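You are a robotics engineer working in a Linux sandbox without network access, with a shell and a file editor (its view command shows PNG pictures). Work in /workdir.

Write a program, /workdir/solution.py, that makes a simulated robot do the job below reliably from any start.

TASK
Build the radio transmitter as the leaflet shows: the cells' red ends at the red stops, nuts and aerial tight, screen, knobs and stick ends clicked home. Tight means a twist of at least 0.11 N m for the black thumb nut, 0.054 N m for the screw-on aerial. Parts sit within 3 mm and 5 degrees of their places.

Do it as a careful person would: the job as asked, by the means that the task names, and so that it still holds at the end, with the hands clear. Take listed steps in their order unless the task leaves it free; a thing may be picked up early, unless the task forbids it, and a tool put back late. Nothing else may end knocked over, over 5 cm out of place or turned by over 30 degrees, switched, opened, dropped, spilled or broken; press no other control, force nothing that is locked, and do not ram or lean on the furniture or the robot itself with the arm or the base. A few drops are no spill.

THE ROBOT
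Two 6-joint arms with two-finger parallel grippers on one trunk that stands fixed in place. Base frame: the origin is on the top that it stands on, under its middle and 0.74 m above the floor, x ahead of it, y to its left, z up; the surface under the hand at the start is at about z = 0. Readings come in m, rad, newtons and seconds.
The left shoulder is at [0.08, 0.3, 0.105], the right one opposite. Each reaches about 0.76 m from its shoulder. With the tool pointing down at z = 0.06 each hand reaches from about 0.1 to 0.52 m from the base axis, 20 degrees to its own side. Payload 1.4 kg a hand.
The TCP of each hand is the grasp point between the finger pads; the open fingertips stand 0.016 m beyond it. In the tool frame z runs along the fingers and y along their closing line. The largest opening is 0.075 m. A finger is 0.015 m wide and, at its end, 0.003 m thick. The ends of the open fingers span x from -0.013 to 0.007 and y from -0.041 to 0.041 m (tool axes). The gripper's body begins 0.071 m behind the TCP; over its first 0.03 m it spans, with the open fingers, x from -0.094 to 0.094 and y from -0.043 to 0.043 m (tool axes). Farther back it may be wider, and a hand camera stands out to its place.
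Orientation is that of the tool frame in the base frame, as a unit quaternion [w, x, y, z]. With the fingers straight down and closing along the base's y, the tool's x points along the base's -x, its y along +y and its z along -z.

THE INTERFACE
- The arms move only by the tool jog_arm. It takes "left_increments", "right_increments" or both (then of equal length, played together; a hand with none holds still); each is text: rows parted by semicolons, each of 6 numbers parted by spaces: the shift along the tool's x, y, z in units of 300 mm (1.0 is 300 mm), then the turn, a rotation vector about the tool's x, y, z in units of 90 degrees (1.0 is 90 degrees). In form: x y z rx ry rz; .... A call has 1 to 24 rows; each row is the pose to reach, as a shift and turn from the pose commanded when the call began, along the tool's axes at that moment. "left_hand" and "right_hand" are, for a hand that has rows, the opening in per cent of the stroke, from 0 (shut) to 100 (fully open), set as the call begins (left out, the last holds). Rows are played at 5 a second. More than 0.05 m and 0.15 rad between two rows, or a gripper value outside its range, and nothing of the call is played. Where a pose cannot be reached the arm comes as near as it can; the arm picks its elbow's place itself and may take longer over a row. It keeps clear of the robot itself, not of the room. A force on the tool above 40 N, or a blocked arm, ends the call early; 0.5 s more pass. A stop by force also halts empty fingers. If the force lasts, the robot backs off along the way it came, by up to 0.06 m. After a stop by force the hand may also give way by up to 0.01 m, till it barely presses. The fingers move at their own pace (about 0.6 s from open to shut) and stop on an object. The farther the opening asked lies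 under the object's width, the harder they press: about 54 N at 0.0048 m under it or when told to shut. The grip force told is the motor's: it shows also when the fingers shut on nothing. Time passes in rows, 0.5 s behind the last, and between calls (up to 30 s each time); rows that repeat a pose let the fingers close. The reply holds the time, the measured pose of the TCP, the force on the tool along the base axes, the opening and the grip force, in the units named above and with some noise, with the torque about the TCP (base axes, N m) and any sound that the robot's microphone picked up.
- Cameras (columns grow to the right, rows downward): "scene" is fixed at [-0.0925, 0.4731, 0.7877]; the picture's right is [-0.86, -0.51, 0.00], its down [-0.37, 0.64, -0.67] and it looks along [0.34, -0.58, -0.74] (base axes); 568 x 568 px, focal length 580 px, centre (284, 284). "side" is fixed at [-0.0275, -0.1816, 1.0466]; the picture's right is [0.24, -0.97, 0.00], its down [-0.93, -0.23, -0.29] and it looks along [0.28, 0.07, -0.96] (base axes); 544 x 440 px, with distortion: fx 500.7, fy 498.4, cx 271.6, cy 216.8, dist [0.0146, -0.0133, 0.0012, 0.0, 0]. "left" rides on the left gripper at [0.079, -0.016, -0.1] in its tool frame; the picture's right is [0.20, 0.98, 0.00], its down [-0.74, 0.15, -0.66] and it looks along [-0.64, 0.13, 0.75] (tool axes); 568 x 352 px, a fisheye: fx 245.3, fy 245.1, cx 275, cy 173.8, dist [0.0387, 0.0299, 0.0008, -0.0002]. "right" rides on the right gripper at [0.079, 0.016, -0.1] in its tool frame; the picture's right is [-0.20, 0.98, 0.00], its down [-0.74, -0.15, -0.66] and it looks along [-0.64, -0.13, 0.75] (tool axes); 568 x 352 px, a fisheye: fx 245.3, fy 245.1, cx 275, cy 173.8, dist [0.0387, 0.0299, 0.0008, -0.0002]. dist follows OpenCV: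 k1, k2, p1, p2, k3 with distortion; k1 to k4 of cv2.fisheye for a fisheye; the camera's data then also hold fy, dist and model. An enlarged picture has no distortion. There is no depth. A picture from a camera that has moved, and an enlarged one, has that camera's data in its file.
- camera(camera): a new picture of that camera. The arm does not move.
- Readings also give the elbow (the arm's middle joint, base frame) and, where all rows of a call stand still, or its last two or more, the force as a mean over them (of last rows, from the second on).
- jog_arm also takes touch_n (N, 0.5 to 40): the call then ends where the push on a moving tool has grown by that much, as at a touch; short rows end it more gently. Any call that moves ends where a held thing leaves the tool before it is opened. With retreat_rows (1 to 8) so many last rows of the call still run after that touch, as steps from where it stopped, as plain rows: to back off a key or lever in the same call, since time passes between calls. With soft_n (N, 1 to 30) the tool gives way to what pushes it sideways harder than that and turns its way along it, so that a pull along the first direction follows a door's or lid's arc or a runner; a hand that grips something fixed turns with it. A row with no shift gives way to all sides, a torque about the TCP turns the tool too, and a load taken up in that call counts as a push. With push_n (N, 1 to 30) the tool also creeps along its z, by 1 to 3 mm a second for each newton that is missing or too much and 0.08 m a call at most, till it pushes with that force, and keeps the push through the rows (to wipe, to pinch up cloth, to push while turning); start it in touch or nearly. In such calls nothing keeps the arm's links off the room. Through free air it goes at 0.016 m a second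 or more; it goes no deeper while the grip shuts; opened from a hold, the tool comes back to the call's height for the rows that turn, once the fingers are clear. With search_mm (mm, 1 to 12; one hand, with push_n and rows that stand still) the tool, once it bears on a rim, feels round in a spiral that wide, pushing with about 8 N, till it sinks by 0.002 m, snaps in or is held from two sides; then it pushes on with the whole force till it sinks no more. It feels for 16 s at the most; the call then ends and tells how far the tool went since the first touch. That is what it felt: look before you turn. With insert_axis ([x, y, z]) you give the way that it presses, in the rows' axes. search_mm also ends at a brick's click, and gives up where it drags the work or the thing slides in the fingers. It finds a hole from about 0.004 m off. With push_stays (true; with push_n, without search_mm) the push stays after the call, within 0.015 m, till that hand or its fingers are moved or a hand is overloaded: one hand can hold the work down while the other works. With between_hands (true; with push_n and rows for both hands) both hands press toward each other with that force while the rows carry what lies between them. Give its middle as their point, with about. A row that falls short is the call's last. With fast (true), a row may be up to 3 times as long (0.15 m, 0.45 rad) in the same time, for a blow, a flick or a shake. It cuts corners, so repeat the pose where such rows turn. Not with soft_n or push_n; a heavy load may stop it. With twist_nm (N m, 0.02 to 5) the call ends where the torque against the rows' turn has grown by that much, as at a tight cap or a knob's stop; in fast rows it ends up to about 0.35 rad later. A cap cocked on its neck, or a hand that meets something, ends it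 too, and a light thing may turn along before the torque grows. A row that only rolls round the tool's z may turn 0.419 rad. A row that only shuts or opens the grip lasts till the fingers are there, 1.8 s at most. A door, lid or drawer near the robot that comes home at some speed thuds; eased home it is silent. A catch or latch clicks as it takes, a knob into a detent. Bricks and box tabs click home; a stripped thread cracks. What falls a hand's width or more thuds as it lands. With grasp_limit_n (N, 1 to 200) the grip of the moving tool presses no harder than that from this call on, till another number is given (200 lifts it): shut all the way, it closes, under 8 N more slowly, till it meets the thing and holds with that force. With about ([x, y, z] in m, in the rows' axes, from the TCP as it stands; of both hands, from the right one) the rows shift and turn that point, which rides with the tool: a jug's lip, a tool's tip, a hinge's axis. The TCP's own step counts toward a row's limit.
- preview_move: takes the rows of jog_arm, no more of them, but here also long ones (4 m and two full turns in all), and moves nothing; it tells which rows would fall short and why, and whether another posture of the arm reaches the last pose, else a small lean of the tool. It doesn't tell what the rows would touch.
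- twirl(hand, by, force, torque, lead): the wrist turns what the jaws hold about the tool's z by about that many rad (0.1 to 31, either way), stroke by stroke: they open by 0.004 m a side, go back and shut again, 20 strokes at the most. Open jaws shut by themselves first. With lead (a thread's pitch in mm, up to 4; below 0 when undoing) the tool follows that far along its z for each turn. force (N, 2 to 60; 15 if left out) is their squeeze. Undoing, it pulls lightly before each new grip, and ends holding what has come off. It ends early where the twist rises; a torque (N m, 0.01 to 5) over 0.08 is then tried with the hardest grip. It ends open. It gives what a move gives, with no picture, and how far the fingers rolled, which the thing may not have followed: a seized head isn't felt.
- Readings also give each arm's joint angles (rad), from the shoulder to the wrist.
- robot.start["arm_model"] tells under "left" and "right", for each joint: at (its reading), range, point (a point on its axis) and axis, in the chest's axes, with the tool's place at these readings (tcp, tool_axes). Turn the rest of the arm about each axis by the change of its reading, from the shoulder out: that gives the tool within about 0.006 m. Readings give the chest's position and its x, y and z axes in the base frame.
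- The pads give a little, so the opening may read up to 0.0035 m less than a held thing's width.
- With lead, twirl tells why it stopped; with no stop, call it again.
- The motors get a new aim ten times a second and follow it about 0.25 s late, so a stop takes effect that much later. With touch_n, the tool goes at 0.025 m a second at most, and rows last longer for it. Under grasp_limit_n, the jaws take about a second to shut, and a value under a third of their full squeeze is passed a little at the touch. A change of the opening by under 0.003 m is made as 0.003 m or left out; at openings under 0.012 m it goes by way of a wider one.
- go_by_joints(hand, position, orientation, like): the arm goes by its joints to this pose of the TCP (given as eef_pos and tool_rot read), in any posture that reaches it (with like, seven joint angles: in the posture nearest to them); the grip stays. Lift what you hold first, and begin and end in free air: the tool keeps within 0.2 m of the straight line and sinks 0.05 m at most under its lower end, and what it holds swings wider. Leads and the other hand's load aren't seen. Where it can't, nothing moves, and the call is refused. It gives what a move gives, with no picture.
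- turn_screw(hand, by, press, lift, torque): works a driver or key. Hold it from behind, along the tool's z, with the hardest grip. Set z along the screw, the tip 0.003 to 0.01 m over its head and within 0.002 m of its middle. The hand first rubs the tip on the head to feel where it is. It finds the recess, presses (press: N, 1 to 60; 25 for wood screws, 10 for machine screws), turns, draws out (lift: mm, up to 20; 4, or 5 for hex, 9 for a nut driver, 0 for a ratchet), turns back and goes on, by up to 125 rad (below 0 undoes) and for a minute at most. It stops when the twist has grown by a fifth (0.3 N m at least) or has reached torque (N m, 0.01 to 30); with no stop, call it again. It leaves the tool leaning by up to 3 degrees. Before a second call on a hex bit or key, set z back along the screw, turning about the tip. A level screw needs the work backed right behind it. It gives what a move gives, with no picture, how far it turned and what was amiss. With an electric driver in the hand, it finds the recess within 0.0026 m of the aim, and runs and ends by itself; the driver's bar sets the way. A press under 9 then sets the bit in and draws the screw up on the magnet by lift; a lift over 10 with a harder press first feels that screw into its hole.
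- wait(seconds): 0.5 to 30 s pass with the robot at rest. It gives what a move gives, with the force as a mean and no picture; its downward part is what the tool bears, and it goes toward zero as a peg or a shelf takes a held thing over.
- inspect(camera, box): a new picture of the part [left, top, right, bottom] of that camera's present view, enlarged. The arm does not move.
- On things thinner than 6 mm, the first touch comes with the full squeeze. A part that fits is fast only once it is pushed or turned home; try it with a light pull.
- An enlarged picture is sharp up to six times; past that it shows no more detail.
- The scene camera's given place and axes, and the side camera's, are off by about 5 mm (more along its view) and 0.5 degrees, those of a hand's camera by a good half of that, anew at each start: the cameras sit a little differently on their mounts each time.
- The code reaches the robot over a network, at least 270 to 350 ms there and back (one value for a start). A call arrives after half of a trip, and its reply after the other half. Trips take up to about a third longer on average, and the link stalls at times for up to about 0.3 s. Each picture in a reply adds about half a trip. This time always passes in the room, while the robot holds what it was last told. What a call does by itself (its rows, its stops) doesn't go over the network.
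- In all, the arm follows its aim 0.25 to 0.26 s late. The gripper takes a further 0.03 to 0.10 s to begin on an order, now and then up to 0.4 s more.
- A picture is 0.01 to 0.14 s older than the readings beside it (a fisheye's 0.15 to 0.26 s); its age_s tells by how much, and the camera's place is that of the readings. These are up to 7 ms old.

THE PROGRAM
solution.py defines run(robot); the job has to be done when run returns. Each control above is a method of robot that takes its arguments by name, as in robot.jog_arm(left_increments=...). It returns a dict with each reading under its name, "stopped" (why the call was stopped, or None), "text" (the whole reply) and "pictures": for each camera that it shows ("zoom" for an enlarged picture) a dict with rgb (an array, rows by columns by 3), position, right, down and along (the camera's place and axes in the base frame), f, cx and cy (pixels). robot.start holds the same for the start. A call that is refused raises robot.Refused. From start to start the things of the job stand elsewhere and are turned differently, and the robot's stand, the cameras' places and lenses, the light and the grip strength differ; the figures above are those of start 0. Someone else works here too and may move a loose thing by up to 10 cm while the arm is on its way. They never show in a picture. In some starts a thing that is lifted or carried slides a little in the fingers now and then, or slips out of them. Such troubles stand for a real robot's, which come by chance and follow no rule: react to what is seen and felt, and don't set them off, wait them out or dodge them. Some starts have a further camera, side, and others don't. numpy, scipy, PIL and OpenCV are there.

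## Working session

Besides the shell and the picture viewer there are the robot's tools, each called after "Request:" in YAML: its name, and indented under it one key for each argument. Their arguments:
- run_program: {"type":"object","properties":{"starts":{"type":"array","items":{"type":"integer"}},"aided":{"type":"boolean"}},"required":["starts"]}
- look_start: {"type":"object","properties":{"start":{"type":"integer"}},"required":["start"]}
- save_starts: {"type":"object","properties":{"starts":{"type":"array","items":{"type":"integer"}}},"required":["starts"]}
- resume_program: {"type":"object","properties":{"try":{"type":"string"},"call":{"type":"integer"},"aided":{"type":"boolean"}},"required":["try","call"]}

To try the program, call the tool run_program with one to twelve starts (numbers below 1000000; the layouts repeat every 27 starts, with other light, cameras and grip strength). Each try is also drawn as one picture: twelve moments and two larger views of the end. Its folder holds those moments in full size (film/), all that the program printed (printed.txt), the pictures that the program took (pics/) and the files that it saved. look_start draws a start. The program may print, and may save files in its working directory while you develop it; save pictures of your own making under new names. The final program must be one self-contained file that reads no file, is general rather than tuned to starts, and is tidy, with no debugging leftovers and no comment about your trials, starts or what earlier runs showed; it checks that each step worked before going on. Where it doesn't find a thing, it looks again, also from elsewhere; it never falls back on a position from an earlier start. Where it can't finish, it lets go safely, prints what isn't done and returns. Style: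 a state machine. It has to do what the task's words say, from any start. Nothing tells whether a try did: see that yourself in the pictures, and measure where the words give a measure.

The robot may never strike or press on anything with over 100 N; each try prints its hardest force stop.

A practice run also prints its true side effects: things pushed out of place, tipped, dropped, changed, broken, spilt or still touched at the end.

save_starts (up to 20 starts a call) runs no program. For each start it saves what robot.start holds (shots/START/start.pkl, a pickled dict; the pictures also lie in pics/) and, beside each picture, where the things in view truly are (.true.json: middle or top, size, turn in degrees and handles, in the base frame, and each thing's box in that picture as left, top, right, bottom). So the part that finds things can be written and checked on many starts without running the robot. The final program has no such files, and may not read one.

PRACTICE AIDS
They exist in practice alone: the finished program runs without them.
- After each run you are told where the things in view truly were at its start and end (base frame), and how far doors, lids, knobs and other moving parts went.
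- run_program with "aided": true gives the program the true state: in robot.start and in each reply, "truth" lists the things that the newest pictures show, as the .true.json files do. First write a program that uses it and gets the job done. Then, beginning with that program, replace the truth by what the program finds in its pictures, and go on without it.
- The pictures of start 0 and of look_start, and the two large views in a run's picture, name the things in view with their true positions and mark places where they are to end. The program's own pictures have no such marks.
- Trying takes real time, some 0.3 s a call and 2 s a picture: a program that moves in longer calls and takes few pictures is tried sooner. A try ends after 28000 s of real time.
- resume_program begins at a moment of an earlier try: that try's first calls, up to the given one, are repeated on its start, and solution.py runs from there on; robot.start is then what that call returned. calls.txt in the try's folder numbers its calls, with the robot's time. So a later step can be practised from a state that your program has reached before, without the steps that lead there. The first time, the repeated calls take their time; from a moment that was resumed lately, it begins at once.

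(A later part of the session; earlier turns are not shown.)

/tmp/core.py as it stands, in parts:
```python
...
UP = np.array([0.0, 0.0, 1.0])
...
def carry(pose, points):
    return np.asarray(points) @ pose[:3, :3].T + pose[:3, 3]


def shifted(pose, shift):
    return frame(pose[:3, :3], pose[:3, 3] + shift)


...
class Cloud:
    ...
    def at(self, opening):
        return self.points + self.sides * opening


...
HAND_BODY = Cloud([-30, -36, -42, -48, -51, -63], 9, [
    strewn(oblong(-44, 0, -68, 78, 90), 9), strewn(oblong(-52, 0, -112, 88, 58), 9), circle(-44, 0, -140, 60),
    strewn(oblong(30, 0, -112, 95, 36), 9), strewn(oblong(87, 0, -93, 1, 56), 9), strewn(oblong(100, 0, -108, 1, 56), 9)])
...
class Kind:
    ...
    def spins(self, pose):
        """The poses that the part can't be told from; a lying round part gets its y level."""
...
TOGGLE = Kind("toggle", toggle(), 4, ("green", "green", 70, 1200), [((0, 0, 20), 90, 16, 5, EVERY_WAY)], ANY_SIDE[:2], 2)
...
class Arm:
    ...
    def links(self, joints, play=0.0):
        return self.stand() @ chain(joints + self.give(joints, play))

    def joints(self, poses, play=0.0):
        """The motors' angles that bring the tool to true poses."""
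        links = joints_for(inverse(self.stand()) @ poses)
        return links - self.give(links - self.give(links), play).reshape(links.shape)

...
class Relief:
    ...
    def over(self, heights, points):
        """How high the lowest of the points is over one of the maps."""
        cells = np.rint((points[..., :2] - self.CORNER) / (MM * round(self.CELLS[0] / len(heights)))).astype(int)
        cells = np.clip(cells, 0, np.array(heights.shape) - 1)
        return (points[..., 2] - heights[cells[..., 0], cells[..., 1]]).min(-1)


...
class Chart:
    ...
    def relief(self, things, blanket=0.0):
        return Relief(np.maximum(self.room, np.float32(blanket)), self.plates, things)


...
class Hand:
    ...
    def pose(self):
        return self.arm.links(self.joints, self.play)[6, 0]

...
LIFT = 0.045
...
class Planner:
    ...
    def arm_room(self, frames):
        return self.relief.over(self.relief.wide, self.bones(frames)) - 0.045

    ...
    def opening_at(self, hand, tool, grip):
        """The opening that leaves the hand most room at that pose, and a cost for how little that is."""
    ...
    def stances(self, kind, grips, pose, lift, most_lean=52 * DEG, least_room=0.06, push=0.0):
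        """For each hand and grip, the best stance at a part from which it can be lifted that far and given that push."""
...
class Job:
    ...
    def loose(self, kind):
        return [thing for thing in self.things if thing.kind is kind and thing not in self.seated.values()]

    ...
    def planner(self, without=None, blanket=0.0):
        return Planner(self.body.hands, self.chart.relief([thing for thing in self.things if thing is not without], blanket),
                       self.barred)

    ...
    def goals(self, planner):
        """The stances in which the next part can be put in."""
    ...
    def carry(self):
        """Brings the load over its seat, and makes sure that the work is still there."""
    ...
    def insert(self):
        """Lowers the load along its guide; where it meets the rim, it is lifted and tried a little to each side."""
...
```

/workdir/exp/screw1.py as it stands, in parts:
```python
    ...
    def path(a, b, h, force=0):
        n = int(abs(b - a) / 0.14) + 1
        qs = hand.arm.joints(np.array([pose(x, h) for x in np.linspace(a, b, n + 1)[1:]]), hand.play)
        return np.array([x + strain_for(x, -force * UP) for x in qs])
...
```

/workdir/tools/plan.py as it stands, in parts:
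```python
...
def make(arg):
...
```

```bash
cd /workdir; tail -60 runs/035_start400/log.txt | grep -v 'glide\|travel\|take_aim\|stroke\|ORACLE' | cut -c1-190; ls runs/035_start400 runs/035_start400/ck | head -80
```

```text
 273  499.3  pic 84 load toggle True 0.827 off [ 1.03 -0.02 -1.37 -0.36 -0.37 -0.06] 
 273  499.3 == carry toggle pat 0.97 real 614 cpu 59 mem 341
 275  504.0  pic 85 load toggle True 0.847 off [ 1.14 -0.01 -1.32 -0.31 -0.14  0.01] 
 275  504.0  pic 85 locate back shell True 0.72 700 moved [ 0.67 -0.44  0.15 -0.05 -0.05  0.17] z 0.2 tilt 0.07
 275  504.0 == align toggle pat 0.97 real 623 cpu 59 mem 341
 277  506.4  pic 86 load toggle True 0.78 off [ 1.29 -0.09 -1.62 -0.3  -0.24 -0.09] 
 277  506.4  pic 86 locate back shell True 0.657 438 moved [ 0.27 -0.64  0.23 -0.07 -0.06 -0.13] z 0.2 tilt 0.09
 279  508.2  pic 87 load toggle True 0.794 off [ 1.27 -0.11 -1.65 -0.26 -0.29 -0.09] 
 279  508.2  pic 87 locate back shell True 0.681 453 moved [ 0.14  0.37  0.05 -0.04 -0.04  0.06] z 0.0 tilt 0.06
 279  508.2 == insert toggle pat 0.97 real 632 cpu 60 mem 341
 283  514.8    press 2.5 [ 0.16 -0.44  0.79 -0.15  0.13  0.13]
 283  514.8 == check toggle pat 0.97 real 641 cpu 60 mem 341 h 0.8
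 287  519.3  pic 88 locate back shell True 0.736 527 moved [-0.5  -0.02  0.06 -0.    0.01 -0.09] z 0.1 tilt 0.01
 287  519.3    seated? toggle 0.805 [ 0.39  0.35  1.98 -0.78 -0.48  0.38]
 287  519.3 == choose toggle pat 1.00 real 650 cpu 60 mem 341
 287  519.3 plan toggle [ 0.52 -0.15  0.03] 3 0.3s None
 287  519.3 == reconsider toggle pat 0.97 real 651 cpu 61 mem 341
 289  523.7  pic 89 locate toggle True 0.786 418 moved [ 1.48  0.76 -1.75  0.2   0.2   1.78] z -1.3 tilt 0.23
 289  523.7 sweep [] wall -0.474
 289  523.7 == choose toggle pat 0.82 real 656 cpu 61 mem 348
 289  523.7 plan toggle [ 0.52 -0.15  0.02] 3 0.3s None
 289  523.7 == reconsider toggle pat 0.80 real 656 cpu 61 mem 348
 291  526.0  pic 90 locate toggle True 0.778 417 moved [-0.3  -0.04  0.09 -0.04 -0.   -0.03] z -1.2 tilt 0.20
 291  526.0 sweep [] wall -0.474
 291  526.0 == choose toggle pat 0.65 real 660 cpu 62 mem 348
 291  526.0 plan toggle [ 0.52 -0.15  0.02] 3 0.3s None
 291  526.0 == reconsider toggle pat 0.62 real 661 cpu 62 mem 348
 293  528.4  pic 91 locate toggle True 0.785 421 moved [ 0.27 -0.18  0.   -0.01 -0.05  0.01] z -1.2 tilt 0.17
 293  528.4 sweep [] wall -0.474
 293  528.4 == choose toggle pat 0.47 real 665 cpu 62 mem 348
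 293  528.4 plan toggle [ 0.52 -0.15  0.02] 3 0.3s None
 293  528.4 == reconsider toggle pat 0.45 real 666 cpu 63 mem 348
 295  531.3  pic 92 locate toggle True 0.777 446 moved [-0.33 -0.03  0.65 -0.08 -0.01 -0.4 ] z -0.6 tilt 0.09
 295  531.3 sweep [] wall -0.474
 295  531.3 == choose toggle pat 0.30 real 670 cpu 63 mem 348
 295  531.3 plan toggle [ 0.52 -0.15  0.03] 3 0.3s None
 295  531.3 == reconsider toggle pat 0.27 real 671 cpu 63 mem 348
 297  534.4  pic 93 locate toggle True 0.77 456 moved [ 0.3  -0.28 -0.28  0.05 -0.01  0.55] z -0.9 tilt 0.14
 297  534.4 sweep [] wall -0.474
 297  534.4 == choose toggle pat 0.12 real 675 cpu 64 mem 348
 297  534.4 plan toggle [ 0.52 -0.15  0.02] 3 0.4s None
 297  534.4 == reconsider toggle pat 0.10 real 676 cpu 64 mem 349
 300  539.4 == withdraw toggle pat 1.00 real 679 cpu 64 mem 349
 302  547.3 end real 687 cpu 64
runs/035_start400:
calls.txt
chart042.png
chart052.png
chart058.png
chart089.png
chart090.png
chart091.png
chart092.png
chart093.png
ck
film
film.png
fits
log.txt
pics
printed.txt
solution.py

runs/035_start400/ck:
0134.pkl
0160.pkl
0179.pkl
0208.pkl
0236.pkl
0262.pkl
0287.pkl
0289.pkl
0291.pkl
0293.pkl
0295.pkl
0297.pkl
```

```bash
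cd /workdir; cat src/h_plan.py; cat tools/plan.py
```

```text
# ---------------------------------------------------------------- choosing grips, places and ways

LIFT = 0.045


class Stance:
    """A hand at a part: the grip, the part's pose as it is held, the opening round it, and how awkward it all is."""

    def __init__(self, hand, grip, part, opening, cost):
        self.hand, self.grip, self.part, self.opening, self.cost = hand, grip, part, opening, cost
        self.tool = part @ grip.pose
        self.away = -self.tool[:3, 2] if grip.rough else UP


class Planner:
    """Answers questions of reach and room for one state of the table; barred lists stances that have failed."""

    def __init__(self, hands, relief, barred=()):
        self.hands, self.relief, self.barred = hands, relief, barred

    @staticmethod
    def bones(frames):
        """Points along the arm from the middle of the upper arm to the motor that stands out from the wrist."""
        shoulder, elbow, wrist, neck = (frames[link, :, :3, 3] for link in (1, 2, 3, 4))
        bend = elbow + frames[2, :, :3, 0] * FOREARM[0] + frames[2, :, :3, 2] * 0.06
        motor = neck - frames[3, :, :3, 0] * WRIST_MOTOR
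        return np.stack([(shoulder + elbow) / 2, elbow, bend, (2 * bend + wrist) / 3, (bend + 2 * wrist) / 3, wrist, neck, motor], 1)

    @staticmethod
    def own_room(frames, body):
        """How far the points of the hand are from the middle of the arm's own upper arm."""
        shoulder, upper = frames[1, :, None, :3, 3], frames[1, :, None, :3, 2]
        along = np.clip(((body - shoulder) * upper).sum(2, keepdims=True), 0, UPPER_ARM)
        return norm(body - shoulder - along * upper).min(1)

    def arm_room(self, frames):
        return self.relief.over(self.relief.wide, self.bones(frames)) - 0.045

    def elbow_room(self, frames, body):
        """How far the points of the hand keep outside the zone round the robot that its controller may forbid."""
        feet = [norm(body - hand.foot + 0.01 * UP).min(1) for hand in self.hands]
        return np.minimum(self.own_room(frames, body) - 0.048, np.min(feet, 0) - 0.066)

    def opening_at(self, hand, tool, grip):
        """The opening that leaves the hand most room at that pose, and a cost for how little that is."""
        relief, width, best = self.relief, grip.width, (None, np.inf)
        frames = hand.arm.links(hand.arm.joints(tool))
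        for spare in (10 * MM, 7 * MM) if grip.rough else (14 * MM, 8 * MM, 4 * MM):
            opening = min(width + spare, STROKE)
            body = carry(tool, HAND_BODY.at(opening))
            ends = carry(tool, np.vstack([FINGER_ENDS.at(between) for between in (width, (width + opening) / 2, opening + MM)]))
            if relief.over(relief.exact, ends) > 0.2 * MM and relief.over(relief.fine, body) > 2 * MM and self.arm_room(frames)[0] > 0:
                elbow_room = self.elbow_room(frames, np.vstack([body[::3], ends[::40]])[None])[0]
                headroom = relief.over(relief.coarse, body)
                cost = (25 * (14 * MM - spare) + 0.4 * (relief.over(relief.fine, ends) < 0.2 * MM)
                        + 0.6 * (headroom < 5 * MM) + 70 * max(0.015 - elbow_room, 0))
                if elbow_room > -0.015 and headroom > -0.04:
                    best = min(best, (opening, cost), key=lambda pair: pair[1])
            if best[1] < 0.2:
                break
        return best

    def is_barred(self, hand, tool):
        return any(stance.hand is hand and norm(gap(stance.tool, tool) * [1, 1, 1, 0.04, 0.04, 0.04]) < 6 * MM for stance in self.barred)

    def stances(self, kind, grips, pose, lift, most_lean=52 * DEG, least_room=0.06, push=0.0):
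        """For each hand and grip, the best stance at a part from which it can be lifted that far and given that push."""
        found, parts = {}, kind.spins(pose)
        tools = parts[None] @ np.array([grip.pose for grip in grips])[:, None]
        leans = np.arccos(np.clip(-tools[..., 2, 2], -1, 1))
        raised = tools.copy()
        raised[..., 2, 3] += lift
        for hand in self.hands:
            joints = hand.arm.joints(np.stack([tools, raised]).reshape(-1, 4, 4)).reshape((2,) + leans.shape + (6,))
            room = hand.arm.room(joints).min(0)
            costs = 0.3 * leans + 0.06 * np.abs(joints[0, ..., 5]) + 4 * np.maximum(0.3 - room, 0)
            if push:
                strain = strain_for(joints[0].reshape(-1, 6), -push * UP).reshape(joints[0].shape)
                costs += 30 * np.maximum(0.04 - joint_room(joints[0] + strain), 0)
            costs[(room < least_room) | (leans > most_lean) | (np.abs(tools[..., 2, 1]) > 0.3)] = np.inf
            for number, grip in enumerate(grips):
                best = None
                for spin in np.argsort(costs[number]):
                    cost = costs[number, spin] + grip.cost
                    if cost >= (best.cost if best else np.inf):
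                        break
                    opening, tightness = self.opening_at(hand, tools[number, spin], grip)
                    if cost + tightness < (best.cost if best else np.inf) and not self.is_barred(hand, tools[number, spin]):
                        best = Stance(hand, grip, parts[spin], opening, cost + tightness)
                if best:
                    found[hand, grip] = best
        return found

    def granted(self, stances, most=None):
        """The easiest of the stances; of those near an arm's foot, only such as the robot's controller allows."""
        allowed = ((key, stance) for key, stance in sorted(stances.items(), key=lambda item: item[1].cost)
                   if min(norm((stance.tool[:3, 3] - hand.foot)[:2]) for hand in self.hands) > 0.16 or stance.hand.reaches(stance.tool))
        return dict(itertools.islice(allowed, most))

    def free_spots(self, radius, count):
        """Well-spread points within easy reach that have that much bare table round them."""
        bare = cv2.distanceTransform((self.relief.coarse[::2, ::2] < 2 * MM).astype(np.uint8), cv2.DIST_L2, 5) * 4 * MM
        points = np.stack(np.indices(bare.shape), 2) * 4 * MM + Relief.CORNER
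        reach = np.array([norm(points - hand.foot[:2]) for hand in self.hands])
        merit = (np.minimum(bare, radius + 0.05) - 0.3 * np.maximum(np.abs(reach - 0.29).min(0) - 0.05, 0)
                 - 0.2 * np.maximum(reach.max(0) - 0.38, 0))
        merit[(bare < radius) | (points[..., 0] < 0.1) | (reach.min(0) > 0.46)] = -np.inf
        spots = []
        while len(spots) < count and merit.max() > -np.inf:
            spots.append(points[np.unravel_index(merit.argmax(), merit.shape)])
            merit[norm(points - spots[-1]) < 0.06] = -np.inf
        return spots

    def transfer(self, thing, goals):
        """The stances to take and to leave a part with, on the easiest way to one of the goal stances."""
        kind, pose = thing.kind, thing.rested
        here = self.granted(self.stances(kind, kind.grips, pose, LIFT))
        ways = {key: (stance.cost, stance) for key, stance in goals.items()}

        def easiest():
            return min(((here[key].cost + ways[key][0], here[key], ways[key][1]) for key in here if key in ways),
                       key=lambda way: way[0], default=(np.inf, None, None))

        if easiest()[0] > 1.8 and goals:
            grips = kind.grips
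            if abs(pose[2, 2]) < 0.7 and kind.rough_grips and min([9] + [stance.cost for stance in here.values()]) > 1.2:
                here.update(self.granted(self.stances(kind, kind.rough_grips, pose, LIFT), 8))
                grips = grips + list({grip: None for _, grip in here if grip.rough})
            stops = self.stops(thing, grips)
            for stop in stops * 4:
                onward = [stance.cost + ways[key][0] for key, stance in stop.items() if key in ways and not stance.grip.rough]
                for key, stance in stop.items() if onward else ():
                    cost = min(onward) + stance.cost + 1
                    if cost < ways.get(key, (np.inf,))[0]:
                        ways[key] = cost, stance
        return easiest()[1:]

    def stops(self, thing, grips):
        """The stances at places on the table where the part could be set down on its way."""
        kind = thing.kind
        rests = [rest for rest in kind.stances if rest is kind.stances[0] or thing.pose[2, 2] < 0.7 and abs(rest[2, 2]) < 0.7]
        stops = []
        for spot in self.free_spots(kind.size / 2 + 8 * MM, 9):
            for rest in rests:
                lying = abs(rest[2, 2]) < 0.7
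                for yaw in np.arange(0, 360 if lying else 360 / (kind.turns or 8), 45) * DEG:
                    stops.append(self.stances(kind, grips if lying else kind.grips, frame(rot_z(yaw), [*spot, 0]) @ rest, LIFT,
                                              least_room=0.16))
        return stops

    def leeway(self, hand, path, opening, margin):
        """How much room the arm and its load have to spare at rows of joint angles; below zero it isn't enough."""
        frames = hand.arm.links(path)
        points = [HAND_BODY.at(opening)[::2], HAND_ROUGH.at(opening)]
        if hand.load:
            points.append(carry(hand.in_hand, hand.load.shape.points[::12]))
        points = np.vstack(points) @ frames[6, :, :3, :3].transpose(0, 2, 1) + frames[6, :, None, :3, 3]
        other = hand.body.other(hand)
        theirs = np.vstack([self.bones(other.arm.links(other.joints))[0], carry(other.pose, HAND_BODY.at(other.opening)[::16]),
                            carry(other.pose, HAND_ROUGH.at(other.opening)[::16])])
        apart = cKDTree(theirs).query(np.concatenate([points[:, ::8], self.bones(frames)], 1), distance_upper_bound=0.1)[0].min(1)
        return np.min([self.relief.over(self.relief.coarse, points) - margin, self.arm_room(frames),
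                       self.elbow_room(frames, points[:, ::3]) + 0.018 - 2 * min(margin, 0.01), apart - 0.06,
                       0.2 * (hand.arm.room(path) - 0.02)], 0)

    def turning(self, hand, part, grip, opening):
        """The postures of the longest clear stroke that turns a part clockwise about its axis, through the present one."""
        angles = np.arange(-30, 31) * 0.14
        path, lifted = (hand.arm.joints(np.array([part @ frame(rot_z(-angle), height * UP) @ grip.pose for angle in angles]), hand.play)
                        for height in (0, 0.022))
        frames = hand.arm.links(path)
        body = HAND_BODY.at(opening) @ frames[6, :, :3, :3].transpose(0, 2, 1) + frames[6, :, None, :3, 3]
        room = np.min([self.relief.over(self.relief.fine, body), self.arm_room(frames), self.elbow_room(frames, body[:, ::3]) - 5 * MM], 0)
        clear = ((room >= min(room[30], 0)) & (hand.arm.room(path) > 0.035) & (hand.arm.room(lifted) > 0)
                 & (np.abs(path[:, 5] - path[30, 5] - angles) < 1.5))
        before, after = (np.logical_and.accumulate(side).sum() for side in (clear[29::-1], clear[31:]))
        return path[30 - before:31 + after]

    def raised(self, hand, pose, opening, margin, away=UP, may_lean=False):
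        """The joint angles on the way straight up from a pose till the hand is clear, or as clear as it gets."""
        poses = np.array([shifted(pose, height * away) for height in np.arange(0, 0.13, 0.01)])
        path = hand.arm.eased(poses) if may_lean else hand.arm.joints(poses)
        path = path[:max(np.logical_and.accumulate(hand.arm.room(path) > 0.03).sum(), 1)]
        return list(path[:np.minimum(self.leeway(hand, path, opening, margin), 0).argmax() + 1])

    def passable(self, hand, path, opening, margin):
        """Whether a path is clear, once it has left a tight place in which it may begin."""
        leeway = np.minimum(self.leeway(hand, path, opening, margin), 0)
        return leeway[-1] == 0 and (leeway >= np.maximum.accumulate(leeway) - 2 * MM).all()

    def route(self, hand, pose, opening):
        """Waypoints from where the hand is to a pose: up, across by the joints, and down."""
        for margin in (0.02, 0.01, 4 * MM):
            up, down = self.raised(hand, hand.pose, opening, margin, may_lean=True), self.raised(hand, pose, opening, margin)[::-1]
            start, end = up[-1], down[0]
            for via in self.detours(start, end) if self.passable(hand, end[None], opening, margin) else ():
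                corners = [start] + via + [end]
                path = np.vstack([np.linspace(a, b, int(np.abs(b - a).sum() / 0.06) + 2) for a, b in zip(corners, corners[1:])])
                if all(self.passable(hand, part, opening, margin) for part in (np.vstack([path[::5], end]), path)):
                    return up[2:-1:2] + up[1:][-1:] + via + down[:-1:2] + down[-1:]
        return None

    @staticmethod
    def detours(start, end):
        yield []
        for lift in (0.15, 0.3, 0.5):
            yield [(start + end) / 2 - [0, lift, 0, 0, 0, 0]]
            yield [joints - [0, lift, 0, 0, 0, 0] for joints in (start, end)]
        for folded in ([0.1, 1.5, 1.2, 0], [-0.1, 1.7, 1.3, 0], [0.3, 1.1, 1.3, 0], [-0.4, 2.0, 1.0, 0]):
            for roll in ((start[5], end[5]), (start[5], start[5]), (end[5], end[5]), (0, 0)):
                yield [np.r_[joints[0], folded, turn] for joints, turn in zip((start, end), roll)]
        chance = np.random.default_rng(0)
        for _ in range(40):
            yield [(start + end) / 2 + chance.normal(0, [0.3, 0.3, 0.3, 0.3, 0.4, 0.7]) - [0, 0.25, 0, 0, 0, 0]]
"""plan.py layout|checkpoint ... : walks through the steps with the planner alone"""
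import sys,os,pickle,time,types
sys.path.insert(0,'/tmp');sys.path.insert(0,'/workdir/tools')
from core import *
from layouts import truth
np.set_printoptions(precision=2,suppress=True,linewidth=200)
NAMED={k.name:k for k in list(globals().values()) if isinstance(k,Kind)}
Hand.reaches=lambda s,p:True
def make(arg):
    n=int(arg) if arg.isdigit() else int(arg.split('start')[1].split('/')[0])%27
    j=Job(types.SimpleNamespace(start=pickle.load(open(f'/workdir/shots/{n}/start.pkl','rb'))));c=j.chart
    for h in j.body.hands: h.joints=np.array([.1*h.side,-.1,1.6,1.4,0,0])
    if not arg.isdigit():
        ck=pickle.load(open(arg,'rb'))
        for h,a in zip(j.body.hands,ck['arms']): h.arm.mount,h.arm.errors=a[:2]
        c=j.chart=j.blank_chart()
        j.things+=[Thing(NAMED[a],b,d) for a,b,d,_ in ck['things']];j.steps[:]=[STEPS[i] for i in ck['steps']];j.seated.update({STEPS[s]:j.things[t] for s,t in ck['seated'].items()})
        c.bare,c.explained=(np.unpackbits(x)[:c.x.size].reshape(c.x.shape)>0 for x in ck['chart'][:2]);c.wall=ck['chart'][2];c.update(j.things);return j
    T=j.things
    for t in truth(n):
        m=t['name'];k=[v for w,v in(('back',BACK),('face',FACE),('board',BOARD),('screen',SCREEN),('cell',CELL),('toggle',TOGGLE),('module',MODULE),('red',RED_GIMBAL),('blue',BLUE_GIMBAL),('nut',NUT),('knob',KNOB),('stick end',STICK_END)) if w in m][0]
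        T.append(Thing(k,frame(rot_z(t['yaw']*DEG)@rot_y(np.pi/2),t['centre']) if k is CELL else frame(rot_z(t['yaw']*DEG),t['centre'][:2]+[0])@k.stances[k is STICK_END],.004))
    rng=np.random.default_rng(n);WALL=min([t.middle[1]-.11 for t in T]+[-.43]);FOOT=max([t.middle[0]+t.kind.size*.4+.02 for t in T if abs(t.middle[1])<.2]+[.5])
    for k in KINDS:
        while k is not TRAY and sum(t.kind is k for t in T)<k.count:
            p=rng.uniform([.1,WALL+.08],[.46,.1]);t=Thing(k,frame(rot_z(rng.uniform(0,7)),[*p,0])@k.stances[k in(STICK_END,AERIAL)],.004)
            if all(norm(t.middle-o.middle)>.03+(o.kind.size+k.size)*.45 for o in T) and .12<norm(p-[.06,-.3])<.5: T.append(t)
    c.bare=(c.y>WALL)&(c.x>-.05)&(c.x<.72)&~((c.x>FOOT)&(abs(c.y)<.17));c.update(T);return j
def walk(j,verbose=False):
    out,hops,slow=[],0,0
    for step in list(j.steps):
        if not j.loose(step.kind): out.append('MISSING '+step.kind.name);j.steps.pop(0);continue
        j.thing=t=min(j.loose(step.kind),key=lambda t:norm(t.middle-j.back.middle));at=t.middle;trail=[]
        for hop in range(6):
            t0=time.process_time();P=j.planner(t);goals=j.goals(P);a,b=P.transfer(t,goals);slow=max(slow,time.process_time()-t0)
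            if a is None: out.append('%s@%s %s here%d seat%s'%(step.kind.name,t.middle[:2],'NOWAY' if goals else 'NOSEAT',len(P.stances(t.kind,t.kind.grips,t.rested,LIFT)),j.seat[:2,3]));break
            trail.append('%s%d%s(%.1f,%.1f)'%(a.hand.name[0],a.grip.lean,'r'*a.grip.rough,a.cost,b.cost))
            if b in goals.values(): break
            t.pose=b.part;hops+=1
        else: out.append('LOOP %s %s'%(step.kind.name,trail))
        if verbose or (a and max(a.cost,b.cost)>2): out.append('%s@%s %s'%(step.kind.name,at[:2],' '.join(trail)))
        t.pose=j.seat;j.seated[j.steps.pop(0)]=t
    return 'hops %d slow %.1f'%(hops,slow),out
if __name__=='__main__':
    for arg in sys.argv[1:]:
        if arg!='-v': r=walk(make(arg),'-v' in sys.argv);print(arg.split('/')[-3:][0],r[0],*r[1],sep=' | ',flush=True)
```

```bash
cd /workdir; cat src/f_world.py; ls runs/035_start400/pics | tail -8
```

```text
# ---------------------------------------------------------------- what stands on the table

class Thing:
    """A loose thing. doubt is how far, in m, it may be from its pose; spot numbers it for the calibration.

    It is askew if it lies on or against other things.
    """

    def __init__(self, kind, pose, doubt, askew=False):
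        self.kind, self.shape = kind, kind.shape
        self.put(pose, doubt, askew)

    @property
    def middle(self):
        return carry(self.pose, self.shape.middle)

    @property
    def rested(self):
        """Its pose as the table or the tray gives it, free of the small errors of a sighting."""
        if self.askew or self.kind is CELL and self.middle[2] > 11 * MM or self.kind.lowest(self.pose) > 3 * MM:
            return self.pose
        pose, rest = max(itertools.product(self.kind.spins(self.pose), self.kind.stances),
                         key=lambda pair: pair[0][2, :3] @ pair[1][2, :3])
        tilt = np.cross(pose[:3, :3] @ rest[2, :3], UP)
        return shifted(self.kind.resting(rot(tilt) @ pose[:3, :3]), self.middle * [1, 1, 0])

    def put(self, pose, doubt, askew=False):
        self.pose, self.doubt, self.askew, self.spot = pose, doubt, askew, None


def disc(radius):
    steps = np.arange(-int(radius), int(radius) + 1)
    return (np.hypot(*np.meshgrid(steps, steps)) <= radius).astype(np.uint8)


class Relief:
    """The heights over the table in cells of 1 mm, and widened copies of them for bulkier parts of the arms."""

    CORNER, CELLS, TALL = np.array([-0.4, -1.0]), (1240, 1900), 1.0

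    def __init__(self, room, feet, things):
        heights = np.zeros(self.CELLS, np.float32)
        hulls = [carry(thing.pose, solid.corners) for thing in things for solid in thing.shape.solids]
        for corners in sorted(hulls, key=lambda hull: hull[:, 2].max()):
            self.draw(heights, corners)
        heights = np.maximum(heights, room)
        self.wide = cv2.dilate(cv2.dilate(heights, np.ones((9, 9)))[::8, ::8], disc(5))
        self.exact = heights = np.maximum(heights, feet)
        self.fine = cv2.dilate(heights, disc(1.5))
        self.coarse = cv2.dilate(cv2.dilate(heights, np.ones((3, 3)))[::2, ::2], disc(3))

    @classmethod
    def draw(cls, heights, corners):
        cells = np.rint((corners[:, 1::-1] - cls.CORNER[::-1]) / MM * 16).astype(np.int32)
        cv2.fillConvexPoly(heights, cv2.convexHull(cells), float(corners[:, 2].max()), shift=4)

    def over(self, heights, points):
        """How high the lowest of the points is over one of the maps."""
        cells = np.rint((points[..., :2] - self.CORNER) / (MM * round(self.CELLS[0] / len(heights)))).astype(int)
        cells = np.clip(cells, 0, np.array(heights.shape) - 1)
        return (points[..., 2] - heights[cells[..., 0], cells[..., 1]]).min(-1)


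def opened(mask, radius):
    return cv2.morphologyEx(mask.astype(np.uint8), cv2.MORPH_OPEN, disc(max(radius, 1))) > 0


def widened(mask, radius):
    return cv2.dilate(mask.astype(np.uint8), disc(radius)) > 0


class Chart:
    """What is known of the table and the room round it, in cells of 4 mm."""

    PITCH, UNSEEN, FRONT = 4 * MM, 70 * MM, 0.47

    def __init__(self, feet, wall):
        self.post, self.plates = np.zeros((2,) + Relief.CELLS, np.float32)
        Relief.draw(self.post, circle(0, 0, 65, 108))
        Relief.draw(self.post, oblong(-150, 0, 1000, 350, 60))
        for x, y, _ in np.array(feet) / MM:
            Relief.draw(self.plates, oblong(x, y, 57, 73, 201, 6))
            Relief.draw(self.plates, circle(x, y, 150, 84))
        self.fixed = (self.post + self.plates)[::4, ::4] > 0
        self.x, self.y = np.indices(self.fixed.shape) * self.PITCH + Relief.CORNER[:, None, None]
        self.points = np.stack([self.x, self.y, 0 * self.x], 2)
        reach = np.min([norm(self.points[..., :2] - foot[:2]) for foot in feet], 0)
        self.bench = (self.x > 0) & (self.y < 0.63) & (reach < 0.58) & ~self.fixed
        self.bare, self.explained, self.wall = np.zeros_like(self.fixed), np.zeros_like(self.fixed), wall
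        self.update([])

    def cell(self, point):
        return tuple(np.clip(np.rint((point[:2] - Relief.CORNER) / self.PITCH), 0, np.array(self.x.shape) - 1).astype(int))

    def add(self, picture, table, shown):
        """Notes where a picture shows the table, and gives the cells of which it shows the whole surroundings."""
        pixels = picture.project(self.points)
        inside = picture.holds(pixels) & (unit(picture.pose[:3, 3] - self.points)[..., 2] > 0.4)
        u, v = np.moveaxis(np.clip(np.rint(pixels), 0, picture.size - 1).astype(int), 2, 0)
        self.bare |= opened(inside & table[v, u], 2)
        return ~widened(~(inside & shown[v, u] | self.fixed), 6)

    def around(self, point, radius):
        return self.bench & (norm(self.points[..., :2] - point[:2]) < radius)

    def update(self, things):
        """Takes what is neither bare nor explained for a foreign thing, for a wall, or for the leaflet that leans away."""
        covered = np.zeros(Relief.CELLS, np.float32)
        for thing in things:
            Relief.draw(covered, carry(thing.pose, thing.shape.corners))
        self.explained |= covered[::4, ::4] > 0
        unknown = ~(self.bare | self.fixed | self.explained)
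        wide = widened(opened(unknown, 11), 3) & unknown
        self.wall = min([self.wall, *self.y[0, self.bare.sum(0) > 25] + 0.01])
        self.walled = wide & ((self.x > self.FRONT) | (self.y < self.wall))
        self.open = self.bench & widened(~self.walled, 9)
        self.puzzling = opened(unknown & self.bench & ~self.walled & ~widened(self.explained, 2), 1)
        foot = np.maximum.accumulate(np.where(self.walled, 0, self.x), 0)
        foreign = wide | opened(unknown, 2) & ~widened(self.explained, 10)
        heights = np.where(self.walled, np.minimum(0.02 + 2.2 * (self.x - foot), 0.28), foreign * self.UNSEEN)
        heights[(self.y < self.wall) | wide & (self.x > 0.68)] = Relief.TALL
        self.room = np.maximum(np.kron(heights.astype(np.float32), np.ones((4, 4), np.float32)), self.post)

    def pare(self, point):
        """Lets the fingers brush a little closer along an arm's foot plate, for a part that lies against it."""
        near = np.kron(norm((self.points - point)[..., :2]) < 0.06, np.ones((4, 4), bool))
        self.plates = np.where(near, cv2.erode(self.plates, disc(3)), self.plates)

    def relief(self, things, blanket=0.0):
        return Relief(np.maximum(self.room, np.float32(blanket)), self.plates, things)
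332_zoom.json
332_zoom.png
334_zoom.json
334_zoom.png
336_zoom.json
336_zoom.png
338_zoom.json
338_zoom.png
```

View /workdir/runs/035_start400/film.png

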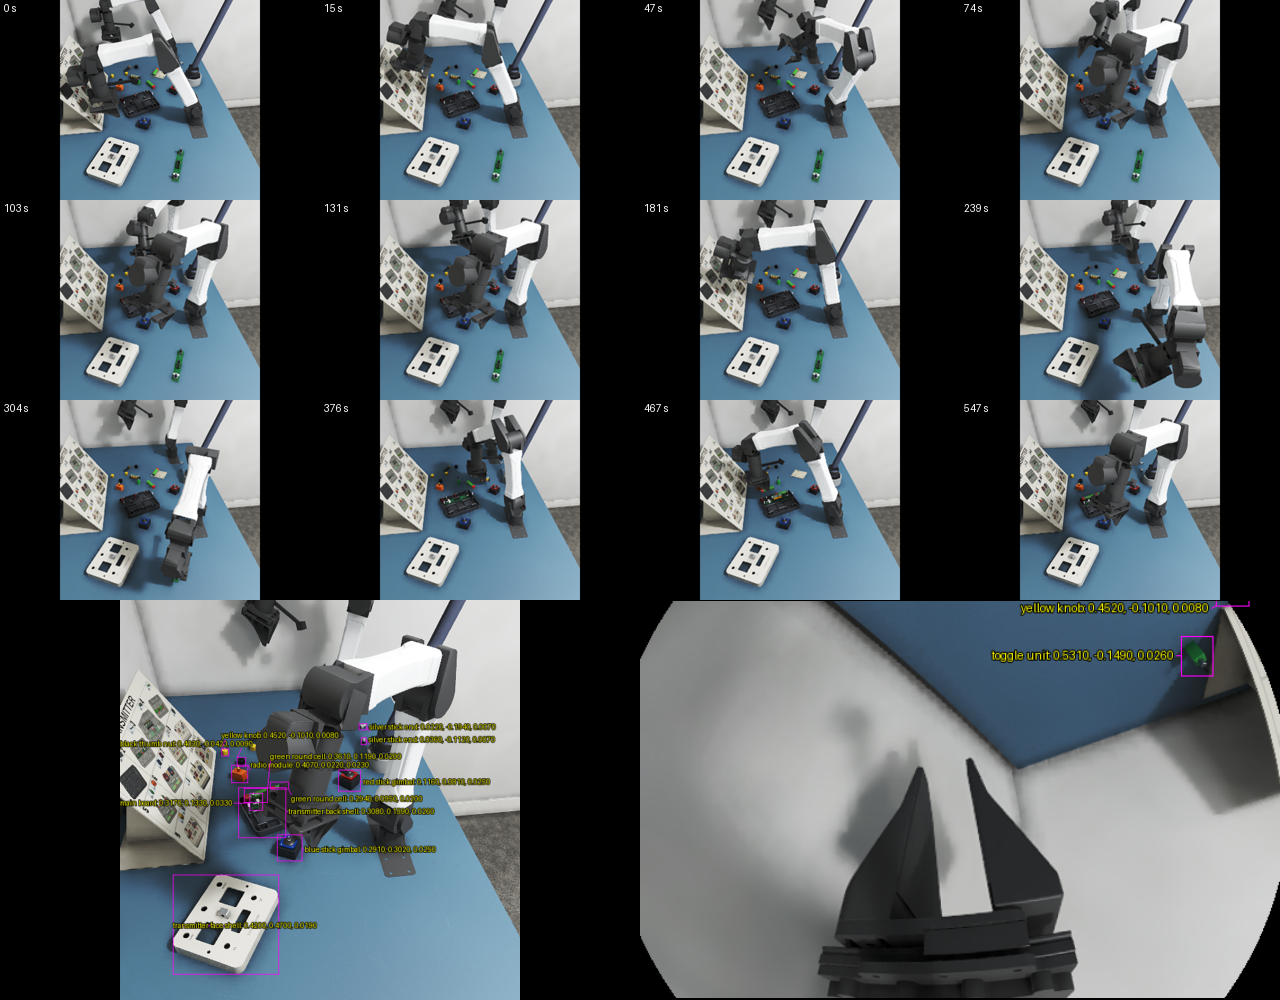

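View /workdir/runs/035_start400/chart093.png

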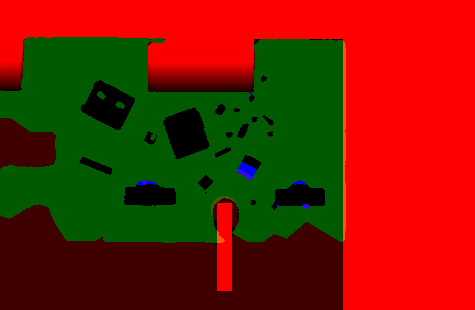

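```bash
cd /workdir; export OMP_NUM_THREADS=1 OPENBLAS_NUM_THREADS=1; cat src/[a-y]_*.py > /tmp/core.py; cat > /tmp/t400.py <<'E'
import sys; sys.path.insert(0,'/workdir/tools')
from plan import *
j=make('/workdir/runs/035_start400/ck/0297.pkl')
t=j.loose(TOGGLE)[0]; j.thing=t; print(t.middle, np.degrees(np.arctan2(t.pose[1,0],t.pose[0,0])))
P=j.planner(t); g=j.goals(P); print('goals',[(h.name,gr.lean,round(s.cost,2)) for (h,gr),s in g.items()])
here=P.stances(t.kind,t.kind.grips,t.rested,LIFT); print('here',[(h.name,gr.lean,round(s.cost,2)) for (h,gr),s in here.items()])
print(len(t.kind.grips),len(t.kind.rough_grips))
for gr in t.kind.grips:
  for part in t.kind.spins(t.rested):
    tool=part@gr.pose
    for h in j.body.hands[1:]:
        q=h.arm.joints(tool); q2=h.arm.joints(shifted(tool,LIFT*UP))
        room=min(h.arm.room(q).min(),h.arm.room(q2).min())
        fr=h.arm.links(q)
        body=carry(tool,HAND_BODY.at(gr.width+.008))
        print(h.name,gr.lean,'z',tool[:3,2],'x',tool[:3,0],'room %.2f'%room,'body %.3f'%P.relief.over(P.relief.fine,body),'arm %.3f'%P.arm_room(fr)[0], P.opening_at(h,tool,gr))
E
python /tmp/t400.py; grep -n "grips\|def grips\|class Grip" src/c_parts.py | head -40
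```

```text
[ 0.52 -0.15  0.02] 22.074455313842
goals [('left', 0, np.float64(0.03)), ('left', 20, np.float64(0.56)), ('left', -20, np.float64(0.17))]
here []
14 0
right 0 z [-0.  0. -1.] x [-0.93 -0.38 -0.  ] room -0.19 body -0.198 arm -0.135 (None, inf)
right 0 z [-0.  0. -1.] x [ 0.38 -0.93 -0.  ] room -0.10 body -0.097 arm -0.128 (None, inf)
right 0 z [-0.  0. -1.] x [0.93 0.38 0.  ] room -0.99 body -0.156 arm -0.044 (None, inf)
right 0 z [-0.  0. -1.] x [-0.38  0.93  0.  ] room -0.22 body 0.007 arm 0.129 (0.03, np.float64(0.6))
right 20 z [-0.32 -0.13 -0.94] x [-0.87 -0.35  0.34] room -0.45 body -0.233 arm -0.195 (None, inf)
right 20 z [ 0.13 -0.32 -0.94] x [ 0.35 -0.87  0.34] room -0.05 body -0.106 arm -0.142 (None, inf)
right 20 z [ 0.32  0.13 -0.94] x [0.87 0.35 0.34] room -0.98 body -0.048 arm 0.107 (None, inf)
right 20 z [-0.13  0.32 -0.94] x [-0.35  0.87  0.34] room -0.26 body -0.005 arm 0.106 (None, inf)
right -20 z [ 0.32  0.13 -0.94] x [-0.87 -0.35 -0.34] room 0.29 body -0.131 arm -0.081 (None, inf)
right -20 z [-0.13  0.32 -0.94] x [ 0.35 -0.87 -0.34] room -0.27 body -0.079 arm -0.095 (None, inf)
right -20 z [-0.32 -0.13 -0.94] x [ 0.87  0.35 -0.34] room -1.01 body -0.192 arm -0.150 (None, inf)
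right -20 z [ 0.13 -0.32 -0.94] x [-0.35  0.87 -0.34] room -0.11 body -0.083 arm -0.122 (None, inf)
right 38 z [-0.57 -0.23 -0.79] x [-0.73 -0.3   0.62] room -0.67 body -0.266 arm -0.247 (None, inf)
right 38 z [ 0.23 -0.57 -0.79] x [ 0.3  -0.73  0.62] room -0.11 body -0.114 arm -0.134 (None, inf)
right 38 z [ 0.57  0.23 -0.79] x [0.73 0.3  0.62] room -0.99 body 0.014 arm 0.071 (0.03, np.float64(0.0))
right 38 z [-0.23  0.57 -0.79] x [-0.3   0.73  0.62] room -0.34 body 0.014 arm 0.071 (0.03, np.float64(0.0))
right -38 z [ 0.57  0.23 -0.79] x [-0.73 -0.3  -0.62] room 0.59 body -0.026 arm 0.107 (None, inf)
right -38 z [-0.23  0.57 -0.79] x [ 0.3  -0.73 -0.62] room -0.37 body -0.034 arm 0.098 (None, inf)
right -38 z [-0.57 -0.23 -0.79] x [ 0.73  0.3  -0.62] room -1.03 body -0.230 arm -0.189 (None, inf)
right -38 z [ 0.23 -0.57 -0.79] x [-0.3   0.73 -0.62] room -0.16 body -0.104 arm -0.140 (None, inf)
right 40 z [-0.6  -0.24 -0.77] x [-0.71 -0.29  0.64] room -0.69 body -0.270 arm -0.252 (None, inf)
right 40 z [ 0.24 -0.6  -0.77] x [ 0.29 -0.71  0.64] room -0.13 body -0.116 arm -0.140 (None, inf)
right 40 z [ 0.6   0.24 -0.77] x [0.71 0.29 0.64] room -0.99 body 0.010 arm 0.066 (0.03, np.float64(0.0))
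right 40 z [-0.24  0.6  -0.77] x [-0.29  0.71  0.64] room -0.36 body 0.010 arm 0.064 (0.03, np.float64(0.0))
right 70 z [-0.87 -0.35 -0.34] x [-0.32 -0.13  0.94] room -1.04 body -0.324 arm -0.250 (None, inf)
right 70 z [ 0.35 -0.87 -0.34] x [ 0.13 -0.32  0.94] room -0.53 body -0.174 arm -0.184 (None, inf)
right 70 z [ 0.87  0.35 -0.34] x [0.32 0.13 0.94] room -1.03 body -0.044 arm -0.023 (None, inf)
right 70 z [-0.35  0.87 -0.34] x [-0.13  0.32  0.94] room -0.70 body -0.044 arm -0.048 (None, inf)
right -70 z [ 0.87  0.35 -0.34] x [-0.32 -0.13 -0.94] room 0.69 body -0.034 arm 0.060 (None, inf)
right -70 z [-0.35  0.87 -0.34] x [ 0.13 -0.32 -0.94] room -0.79 body -0.034 arm 0.031 (None, inf)
right -70 z [-0.87 -0.35 -0.34] x [ 0.32  0.13 -0.94] room -1.16 body -0.314 arm -0.189 (None, inf)
right -70 z [ 0.35 -0.87 -0.34] x [-0.13  0.32 -0.94] room -0.59 body -0.123 arm -0.133 (None, inf)
right 90 z [-0.93 -0.38 -0.  ] x [ 0. -0.  1.] room -1.26 body -0.356 arm -0.312 (None, inf)
right 90 z [ 0.38 -0.93 -0.  ] x [ 0. -0.  1.] room -1.23 body -0.224 arm -0.182 (None, inf)
right 90 z [0.93 0.38 0.  ] x [ 0. -0.  1.] room -1.08 body -0.076 arm -0.086 (None, inf)
right 90 z [-0.38  0.93  0.  ] x [ 0. -0.  1.] room -1.22 body -0.076 arm -0.110 (None, inf)
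right -90 z [0.93 0.38 0.  ] x [-0.  0. -1.] room -0.08 body -0.081 arm 0.002 (None, inf)
right -90 z [-0.38  0.93  0.  ] x [-0.  0. -1.] room -1.37 body -0.081 arm -0.034 (None, inf)
right -90 z [-0.93 -0.38 -0.  ] x [-0.  0. -1.] room -1.39 body -0.361 arm -0.250 (None, inf)
right -90 z [ 0.38 -0.93 -0.  ] x [-0.  0. -1.] room -1.39 body -0.176 arm -0.121 (None, inf)
right 110 z [-0.87 -0.35  0.34] x [0.32 0.13 0.94] room -1.49 body -0.392 arm -0.351 (None, inf)
right 110 z [ 0.35 -0.87  0.34] x [-0.13  0.32  0.94] room -2.02 body -0.272 arm -0.256 (None, inf)
right 110 z [0.87 0.35 0.34] x [-0.32 -0.13  0.94] room -1.07 body -0.112 arm -0.168 (None, inf)
right 110 z [-0.35  0.87  0.34] x [ 0.13 -0.32  0.94] room -1.81 body -0.112 arm -0.145 (None, inf)
right -110 z [0.87 0.35 0.34] x [ 0.32  0.13 -0.94] room -0.71 body -0.115 arm -0.070 (None, inf)
right -110 z [-0.35  0.87  0.34] x [-0.13  0.32 -0.94] room -1.90 body -0.115 arm -0.074 (None, inf)
right -110 z [-0.87 -0.35  0.34] x [-0.32 -0.13 -0.94] room -1.61 body -0.382 arm -0.313 (None, inf)
right -110 z [ 0.35 -0.87  0.34] x [ 0.13 -0.32 -0.94] room -2.07 body -0.241 arm -0.182 (None, inf)
right 140 z [-0.6  -0.24  0.77] x [0.71 0.29 0.64] room -1.84 body -0.389 arm -0.321 (None, inf)
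right 140 z [ 0.24 -0.6   0.77] x [-0.29  0.71  0.64] room -2.34 body -0.280 arm -0.324 (None, inf)
right 140 z [0.6  0.24 0.77] x [-0.71 -0.29  0.64] room -1.03 body -0.231 arm -0.247 (None, inf)
right 140 z [-0.24  0.6   0.77] x [ 0.29 -0.71  0.64] room -2.23 body -0.230 arm -0.223 (None, inf)
right -140 z [0.6  0.24 0.77] x [ 0.71  0.29 -0.64] room -1.14 body -0.137 arm -0.208 (None, inf)
right -140 z [-0.24  0.6   0.77] x [-0.29  0.71 -0.64] room -2.25 body -0.137 arm -0.174 (None, inf)
right -140 z [-0.6  -0.24  0.77] x [-0.71 -0.29 -0.64] room -1.95 body -0.368 arm -0.363 (None, inf)
right -140 z [ 0.24 -0.6   0.77] x [ 0.29 -0.71 -0.64] room -2.34 body -0.237 arm -0.260 (None, inf)
154:class Grip:
179:        self.grips = [grip for rank, site in enumerate(sites) for grip in self.grips_at(rank, *site)]
180:        self.rough_grips = [grip for rest in self.stances if not turns and abs(rest[2, 2]) < 0.7 for grip in self.fetches(rest)]
204:    def grips_at(self, rank, point, closing, width, bite, leans):
217:        """Rough grips for a round part that lies in a tight place: tilted, askew, or by its ends."""
218:        across, length, middle = self.grips[-1].width, self.shape.high[2] - self.shape.low[2], carry(rest, self.shape.middle)
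```

```bash
cd /workdir; awk '$1>=155 && $1<=235' runs/035_start399/log.txt | grep -v 'glide\|travel\|take_aim\|stroke' | cut -c1-200 | head -80; ls runs/035_start399/pics | tail -4
```

```text
 155  304.8    press 18 [-1.2  -1.2   0.71 -0.55  0.14 -0.2 ]
 156  306.4    jog_arm left {} F [2.2, -1.4, 23.8] T 0.02 op 0.023 55.2  heard: snap
 156  306.4    press 25 [-2.07 -1.01 -1.18 -0.54  0.3  -0.2 ]
 156  306.4 == check screen pat 0.97 real 363 cpu 43 mem 293 h -1.2
 160  311.1  pic 52 locate back shell True 0.735 700 moved [-0.34 -0.83  0.15 -0.02  0.04 -0.21] z 0.2 tilt 0.04
 160  311.1    seated? screen 0.847 [-0.88  0.62  1.05 -0.24  0.47 -0.24]
 160  311.1 == choose cell pat 1.00 real 368 cpu 44 mem 293
 163  311.1    ORACLE bars right [0.15 0.18 0.02] from [-0.1  -0.21  1.65  1.25  0.01  0.  ] to [1.51 0.71 1.3  0.85 0.63 1.16] other [-0.76  0.05  1.99  1.09  0.01  0.89] right hand would fall short:
 169  311.1    ORACLE bars left [0.16 0.18 0.02] from [-0.76  0.05  1.99  1.09  0.01  0.89] to [-1.56 -0.34  2.62  0.95 -0.32  1.33] other [-0.1  -0.21  1.65  1.25  0.01  0.  ] left hand would fall sh
 171  311.1    ORACLE bars right [0.15 0.18 0.02] from [-0.1  -0.21  1.65  1.25  0.01  0.  ] to [1.53 0.7  1.31 0.86 0.63 1.17] other [-0.76  0.05  1.99  1.09  0.01  0.89] right hand would fall short:
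 172  311.1    ORACLE bars left [0.15 0.18 0.02] from [-0.76  0.05  1.99  1.09  0.01  0.89] to [-1.6  -0.32  2.62  0.95 -0.32  1.29] other [-0.1  -0.21  1.65  1.25  0.01  0.  ] left hand would fall sh
 175  311.1    ORACLE bars right [0.16 0.18 0.02] from [-0.1  -0.21  1.65  1.25  0.01  0.  ] to [1.5  0.71 1.29 0.85 0.62 1.14] other [-0.76  0.05  1.99  1.09  0.01  0.89] right hand would fall short:
 176  311.1    ORACLE bars left [0.14 0.18 0.02] from [-0.76  0.05  1.99  1.09  0.01  0.89] to [-1.64 -0.31  2.6   0.96 -0.32  1.25] other [-0.1  -0.21  1.65  1.25  0.01  0.  ] left hand would fall sh
 178  311.1    ORACLE bars left [0.16 0.18 0.02] from [-0.76  0.05  1.99  1.09  0.01  0.89] to [-1.52 -0.35  2.63  0.94 -0.33  1.37] other [-0.1  -0.21  1.65  1.25  0.01  0.  ] left hand would fall sh
 179  311.1    ORACLE bars right [0.15 0.18 0.02] from [-0.1  -0.21  1.65  1.25  0.01  0.  ] to [ 1.48  0.83  1.04  1.27  0.01 -1.94] other [-0.76  0.05  1.99  1.09  0.01  0.89] right hand would fall 
 180  311.1 plan cell [0.16 0.18 0.01] 10 0.1s [('left', -110, '', 18, 26, 0.48, array([0.16, 0.18, 0.01])), ('left', -110, '', 18, 26, 0.47, array([0.24, 0.19, 0.02]))]
 180  311.1 == approach cell pat 0.97 real 378 cpu 44 mem 293
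 185  325.0  pic 53 locate cell True 0.741 318 moved [-0.21 -1.82  0.04  2.07  6.55  2.79] z 9.9 tilt 90.51
 185  325.0 merit 0.329
 185  325.0 == grasp cell pat 0.97 real 386 cpu 44 mem 293
 188  331.5    jog_arm left {'left_hand': 0.0} F [0.2, 0.0, 0.6] T 0.02 op 0.017 54.7  
 190  333.1  pic 54 load cell True 0.634 off [ 0.23 -0.24  0.53  0.07 -0.01  0.01] 
 190  333.1 == carry cell pat 0.97 real 395 cpu 44 mem 293
 192  338.6  pic 55 load cell True 0.651 off [ 9.18 -0.15 -2.31 -0.23  0.32 -0.02] SLID
 192  338.6  pic 55 locate back shell True 0.748 613 moved [-0.03 -0.11 -0.07 -0.07 -0.07  0.08] z -0.1 tilt 0.10
 192  338.6 == align cell pat 0.97 real 401 cpu 45 mem 293
 196  343.3  pic 56 load cell True 0.657 off [ 0.04 -0.04 -0.12 -0.03  0.01  0.08] 
 196  343.3  pic 56 locate back shell True 0.785 478 moved [ 0.64 -0.17 -0.02 -0.06  0.01  0.17] z -0.0 tilt 0.06
 198  345.1  pic 57 load cell True 0.661 off [-0.01 -0.06 -0.04 -0.01 -0.01  0.11] 
 198  345.1  pic 57 locate back shell True 0.785 469 moved [-0.08 -0.15 -0.09 -0.03 -0.02 -0.07] z -0.1 tilt 0.03
 202  350.0 == insert cell pat 0.97 real 417 cpu 46 mem 293
 204  352.9 == check cell pat 0.97 real 420 cpu 46 mem 293 h 5.5
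 208  357.5  pic 58 locate back shell True 0.776 700 moved [-0.11  0.53  0.04 -0.03 -0.04  0.06] z 0.0 tilt 0.05
 208  357.5    seated? cell 0.749 [-0.53  0.26  0.85  0.02 -0.04 -0.01]
 208  357.5 == choose cell pat 1.00 real 429 cpu 46 mem 293
 208  357.5 plan cell [0.04 0.08 0.01] 8 0.1s [('left', -90, '', 18, 26, 0.81, array([0.04, 0.08, 0.01])), ('left', -90, '', 18, 22, 0.29, array([0.24, 0.11, 0.02]))]
 208  357.5 == approach cell pat 0.97 real 429 cpu 46 mem 293
 213  363.9  pic 59 locate cell True 0.936 326 moved [-1.45  5.5   0.57  1.    1.65  1.14] z 9.5 tilt 90.86
 213  363.9 merit 0.895
 213  363.9 == grasp cell pat 0.97 real 437 cpu 46 mem 293
 216  370.3    jog_arm left {'left_hand': 0.0} F [0.4, -0.3, 0.1] T -0.01 op 0.017 54.7  
 218  371.9  pic 60 load cell True 0.887 off [-0.54 -0.18 -0.   -0.04 -0.25  0.18] 
 218  371.9 == carry cell pat 0.97 real 449 cpu 47 mem 293
 220  376.4  pic 61 load cell True 0.872 off [-0.49 -0.02  0.02 -0.04 -0.11 -0.24] 
 220  376.4  pic 61 locate back shell True 0.761 614 moved [ 0.    0.13 -0.05 -0.03  0.05 -0.12] z -0.1 tilt 0.05
 220  376.4 == align cell pat 0.97 real 460 cpu 47 mem 293
 223  379.8  pic 62 load cell True 0.922 off [-0.42 -0.04 -0.08 -0.03 -0.05 -0.16] 
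 223  379.8  pic 62 locate back shell True 0.716 427 moved [-0.03 -0.34 -0.07  0.02 -0.    0.11] z -0.1 tilt 0.02
 226  383.8 == insert cell pat 0.97 real 473 cpu 47 mem 293
 228  386.7 == check cell pat 0.97 real 477 cpu 47 mem 293 h 4.2
 232  391.0  pic 63 locate back shell True 0.782 560 moved [-0.05  0.5   0.01 -0.01  0.02  0.07] z 0.0 tilt 0.02
 232  391.0    seated? cell 0.913 [-0.57  0.76  1.39  1.13  0.83  0.16]
 232  391.0 == choose toggle pat 1.00 real 484 cpu 48 mem 293
 232  391.0 plan toggle [0.35 0.03 0.03] 3 0.0s [('left', -20, '', 16, 30, 0.15, array([0.35, 0.03, 0.  ])), ('left', -20, '', 16, 30, 0.12, array([0.34, 0.21, 0.  ]))]
 232  391.0 == approach toggle pat 0.97 real 484 cpu 48 mem 293
929_zoom.json
929_zoom.png
943_zoom.json
943_zoom.png
```

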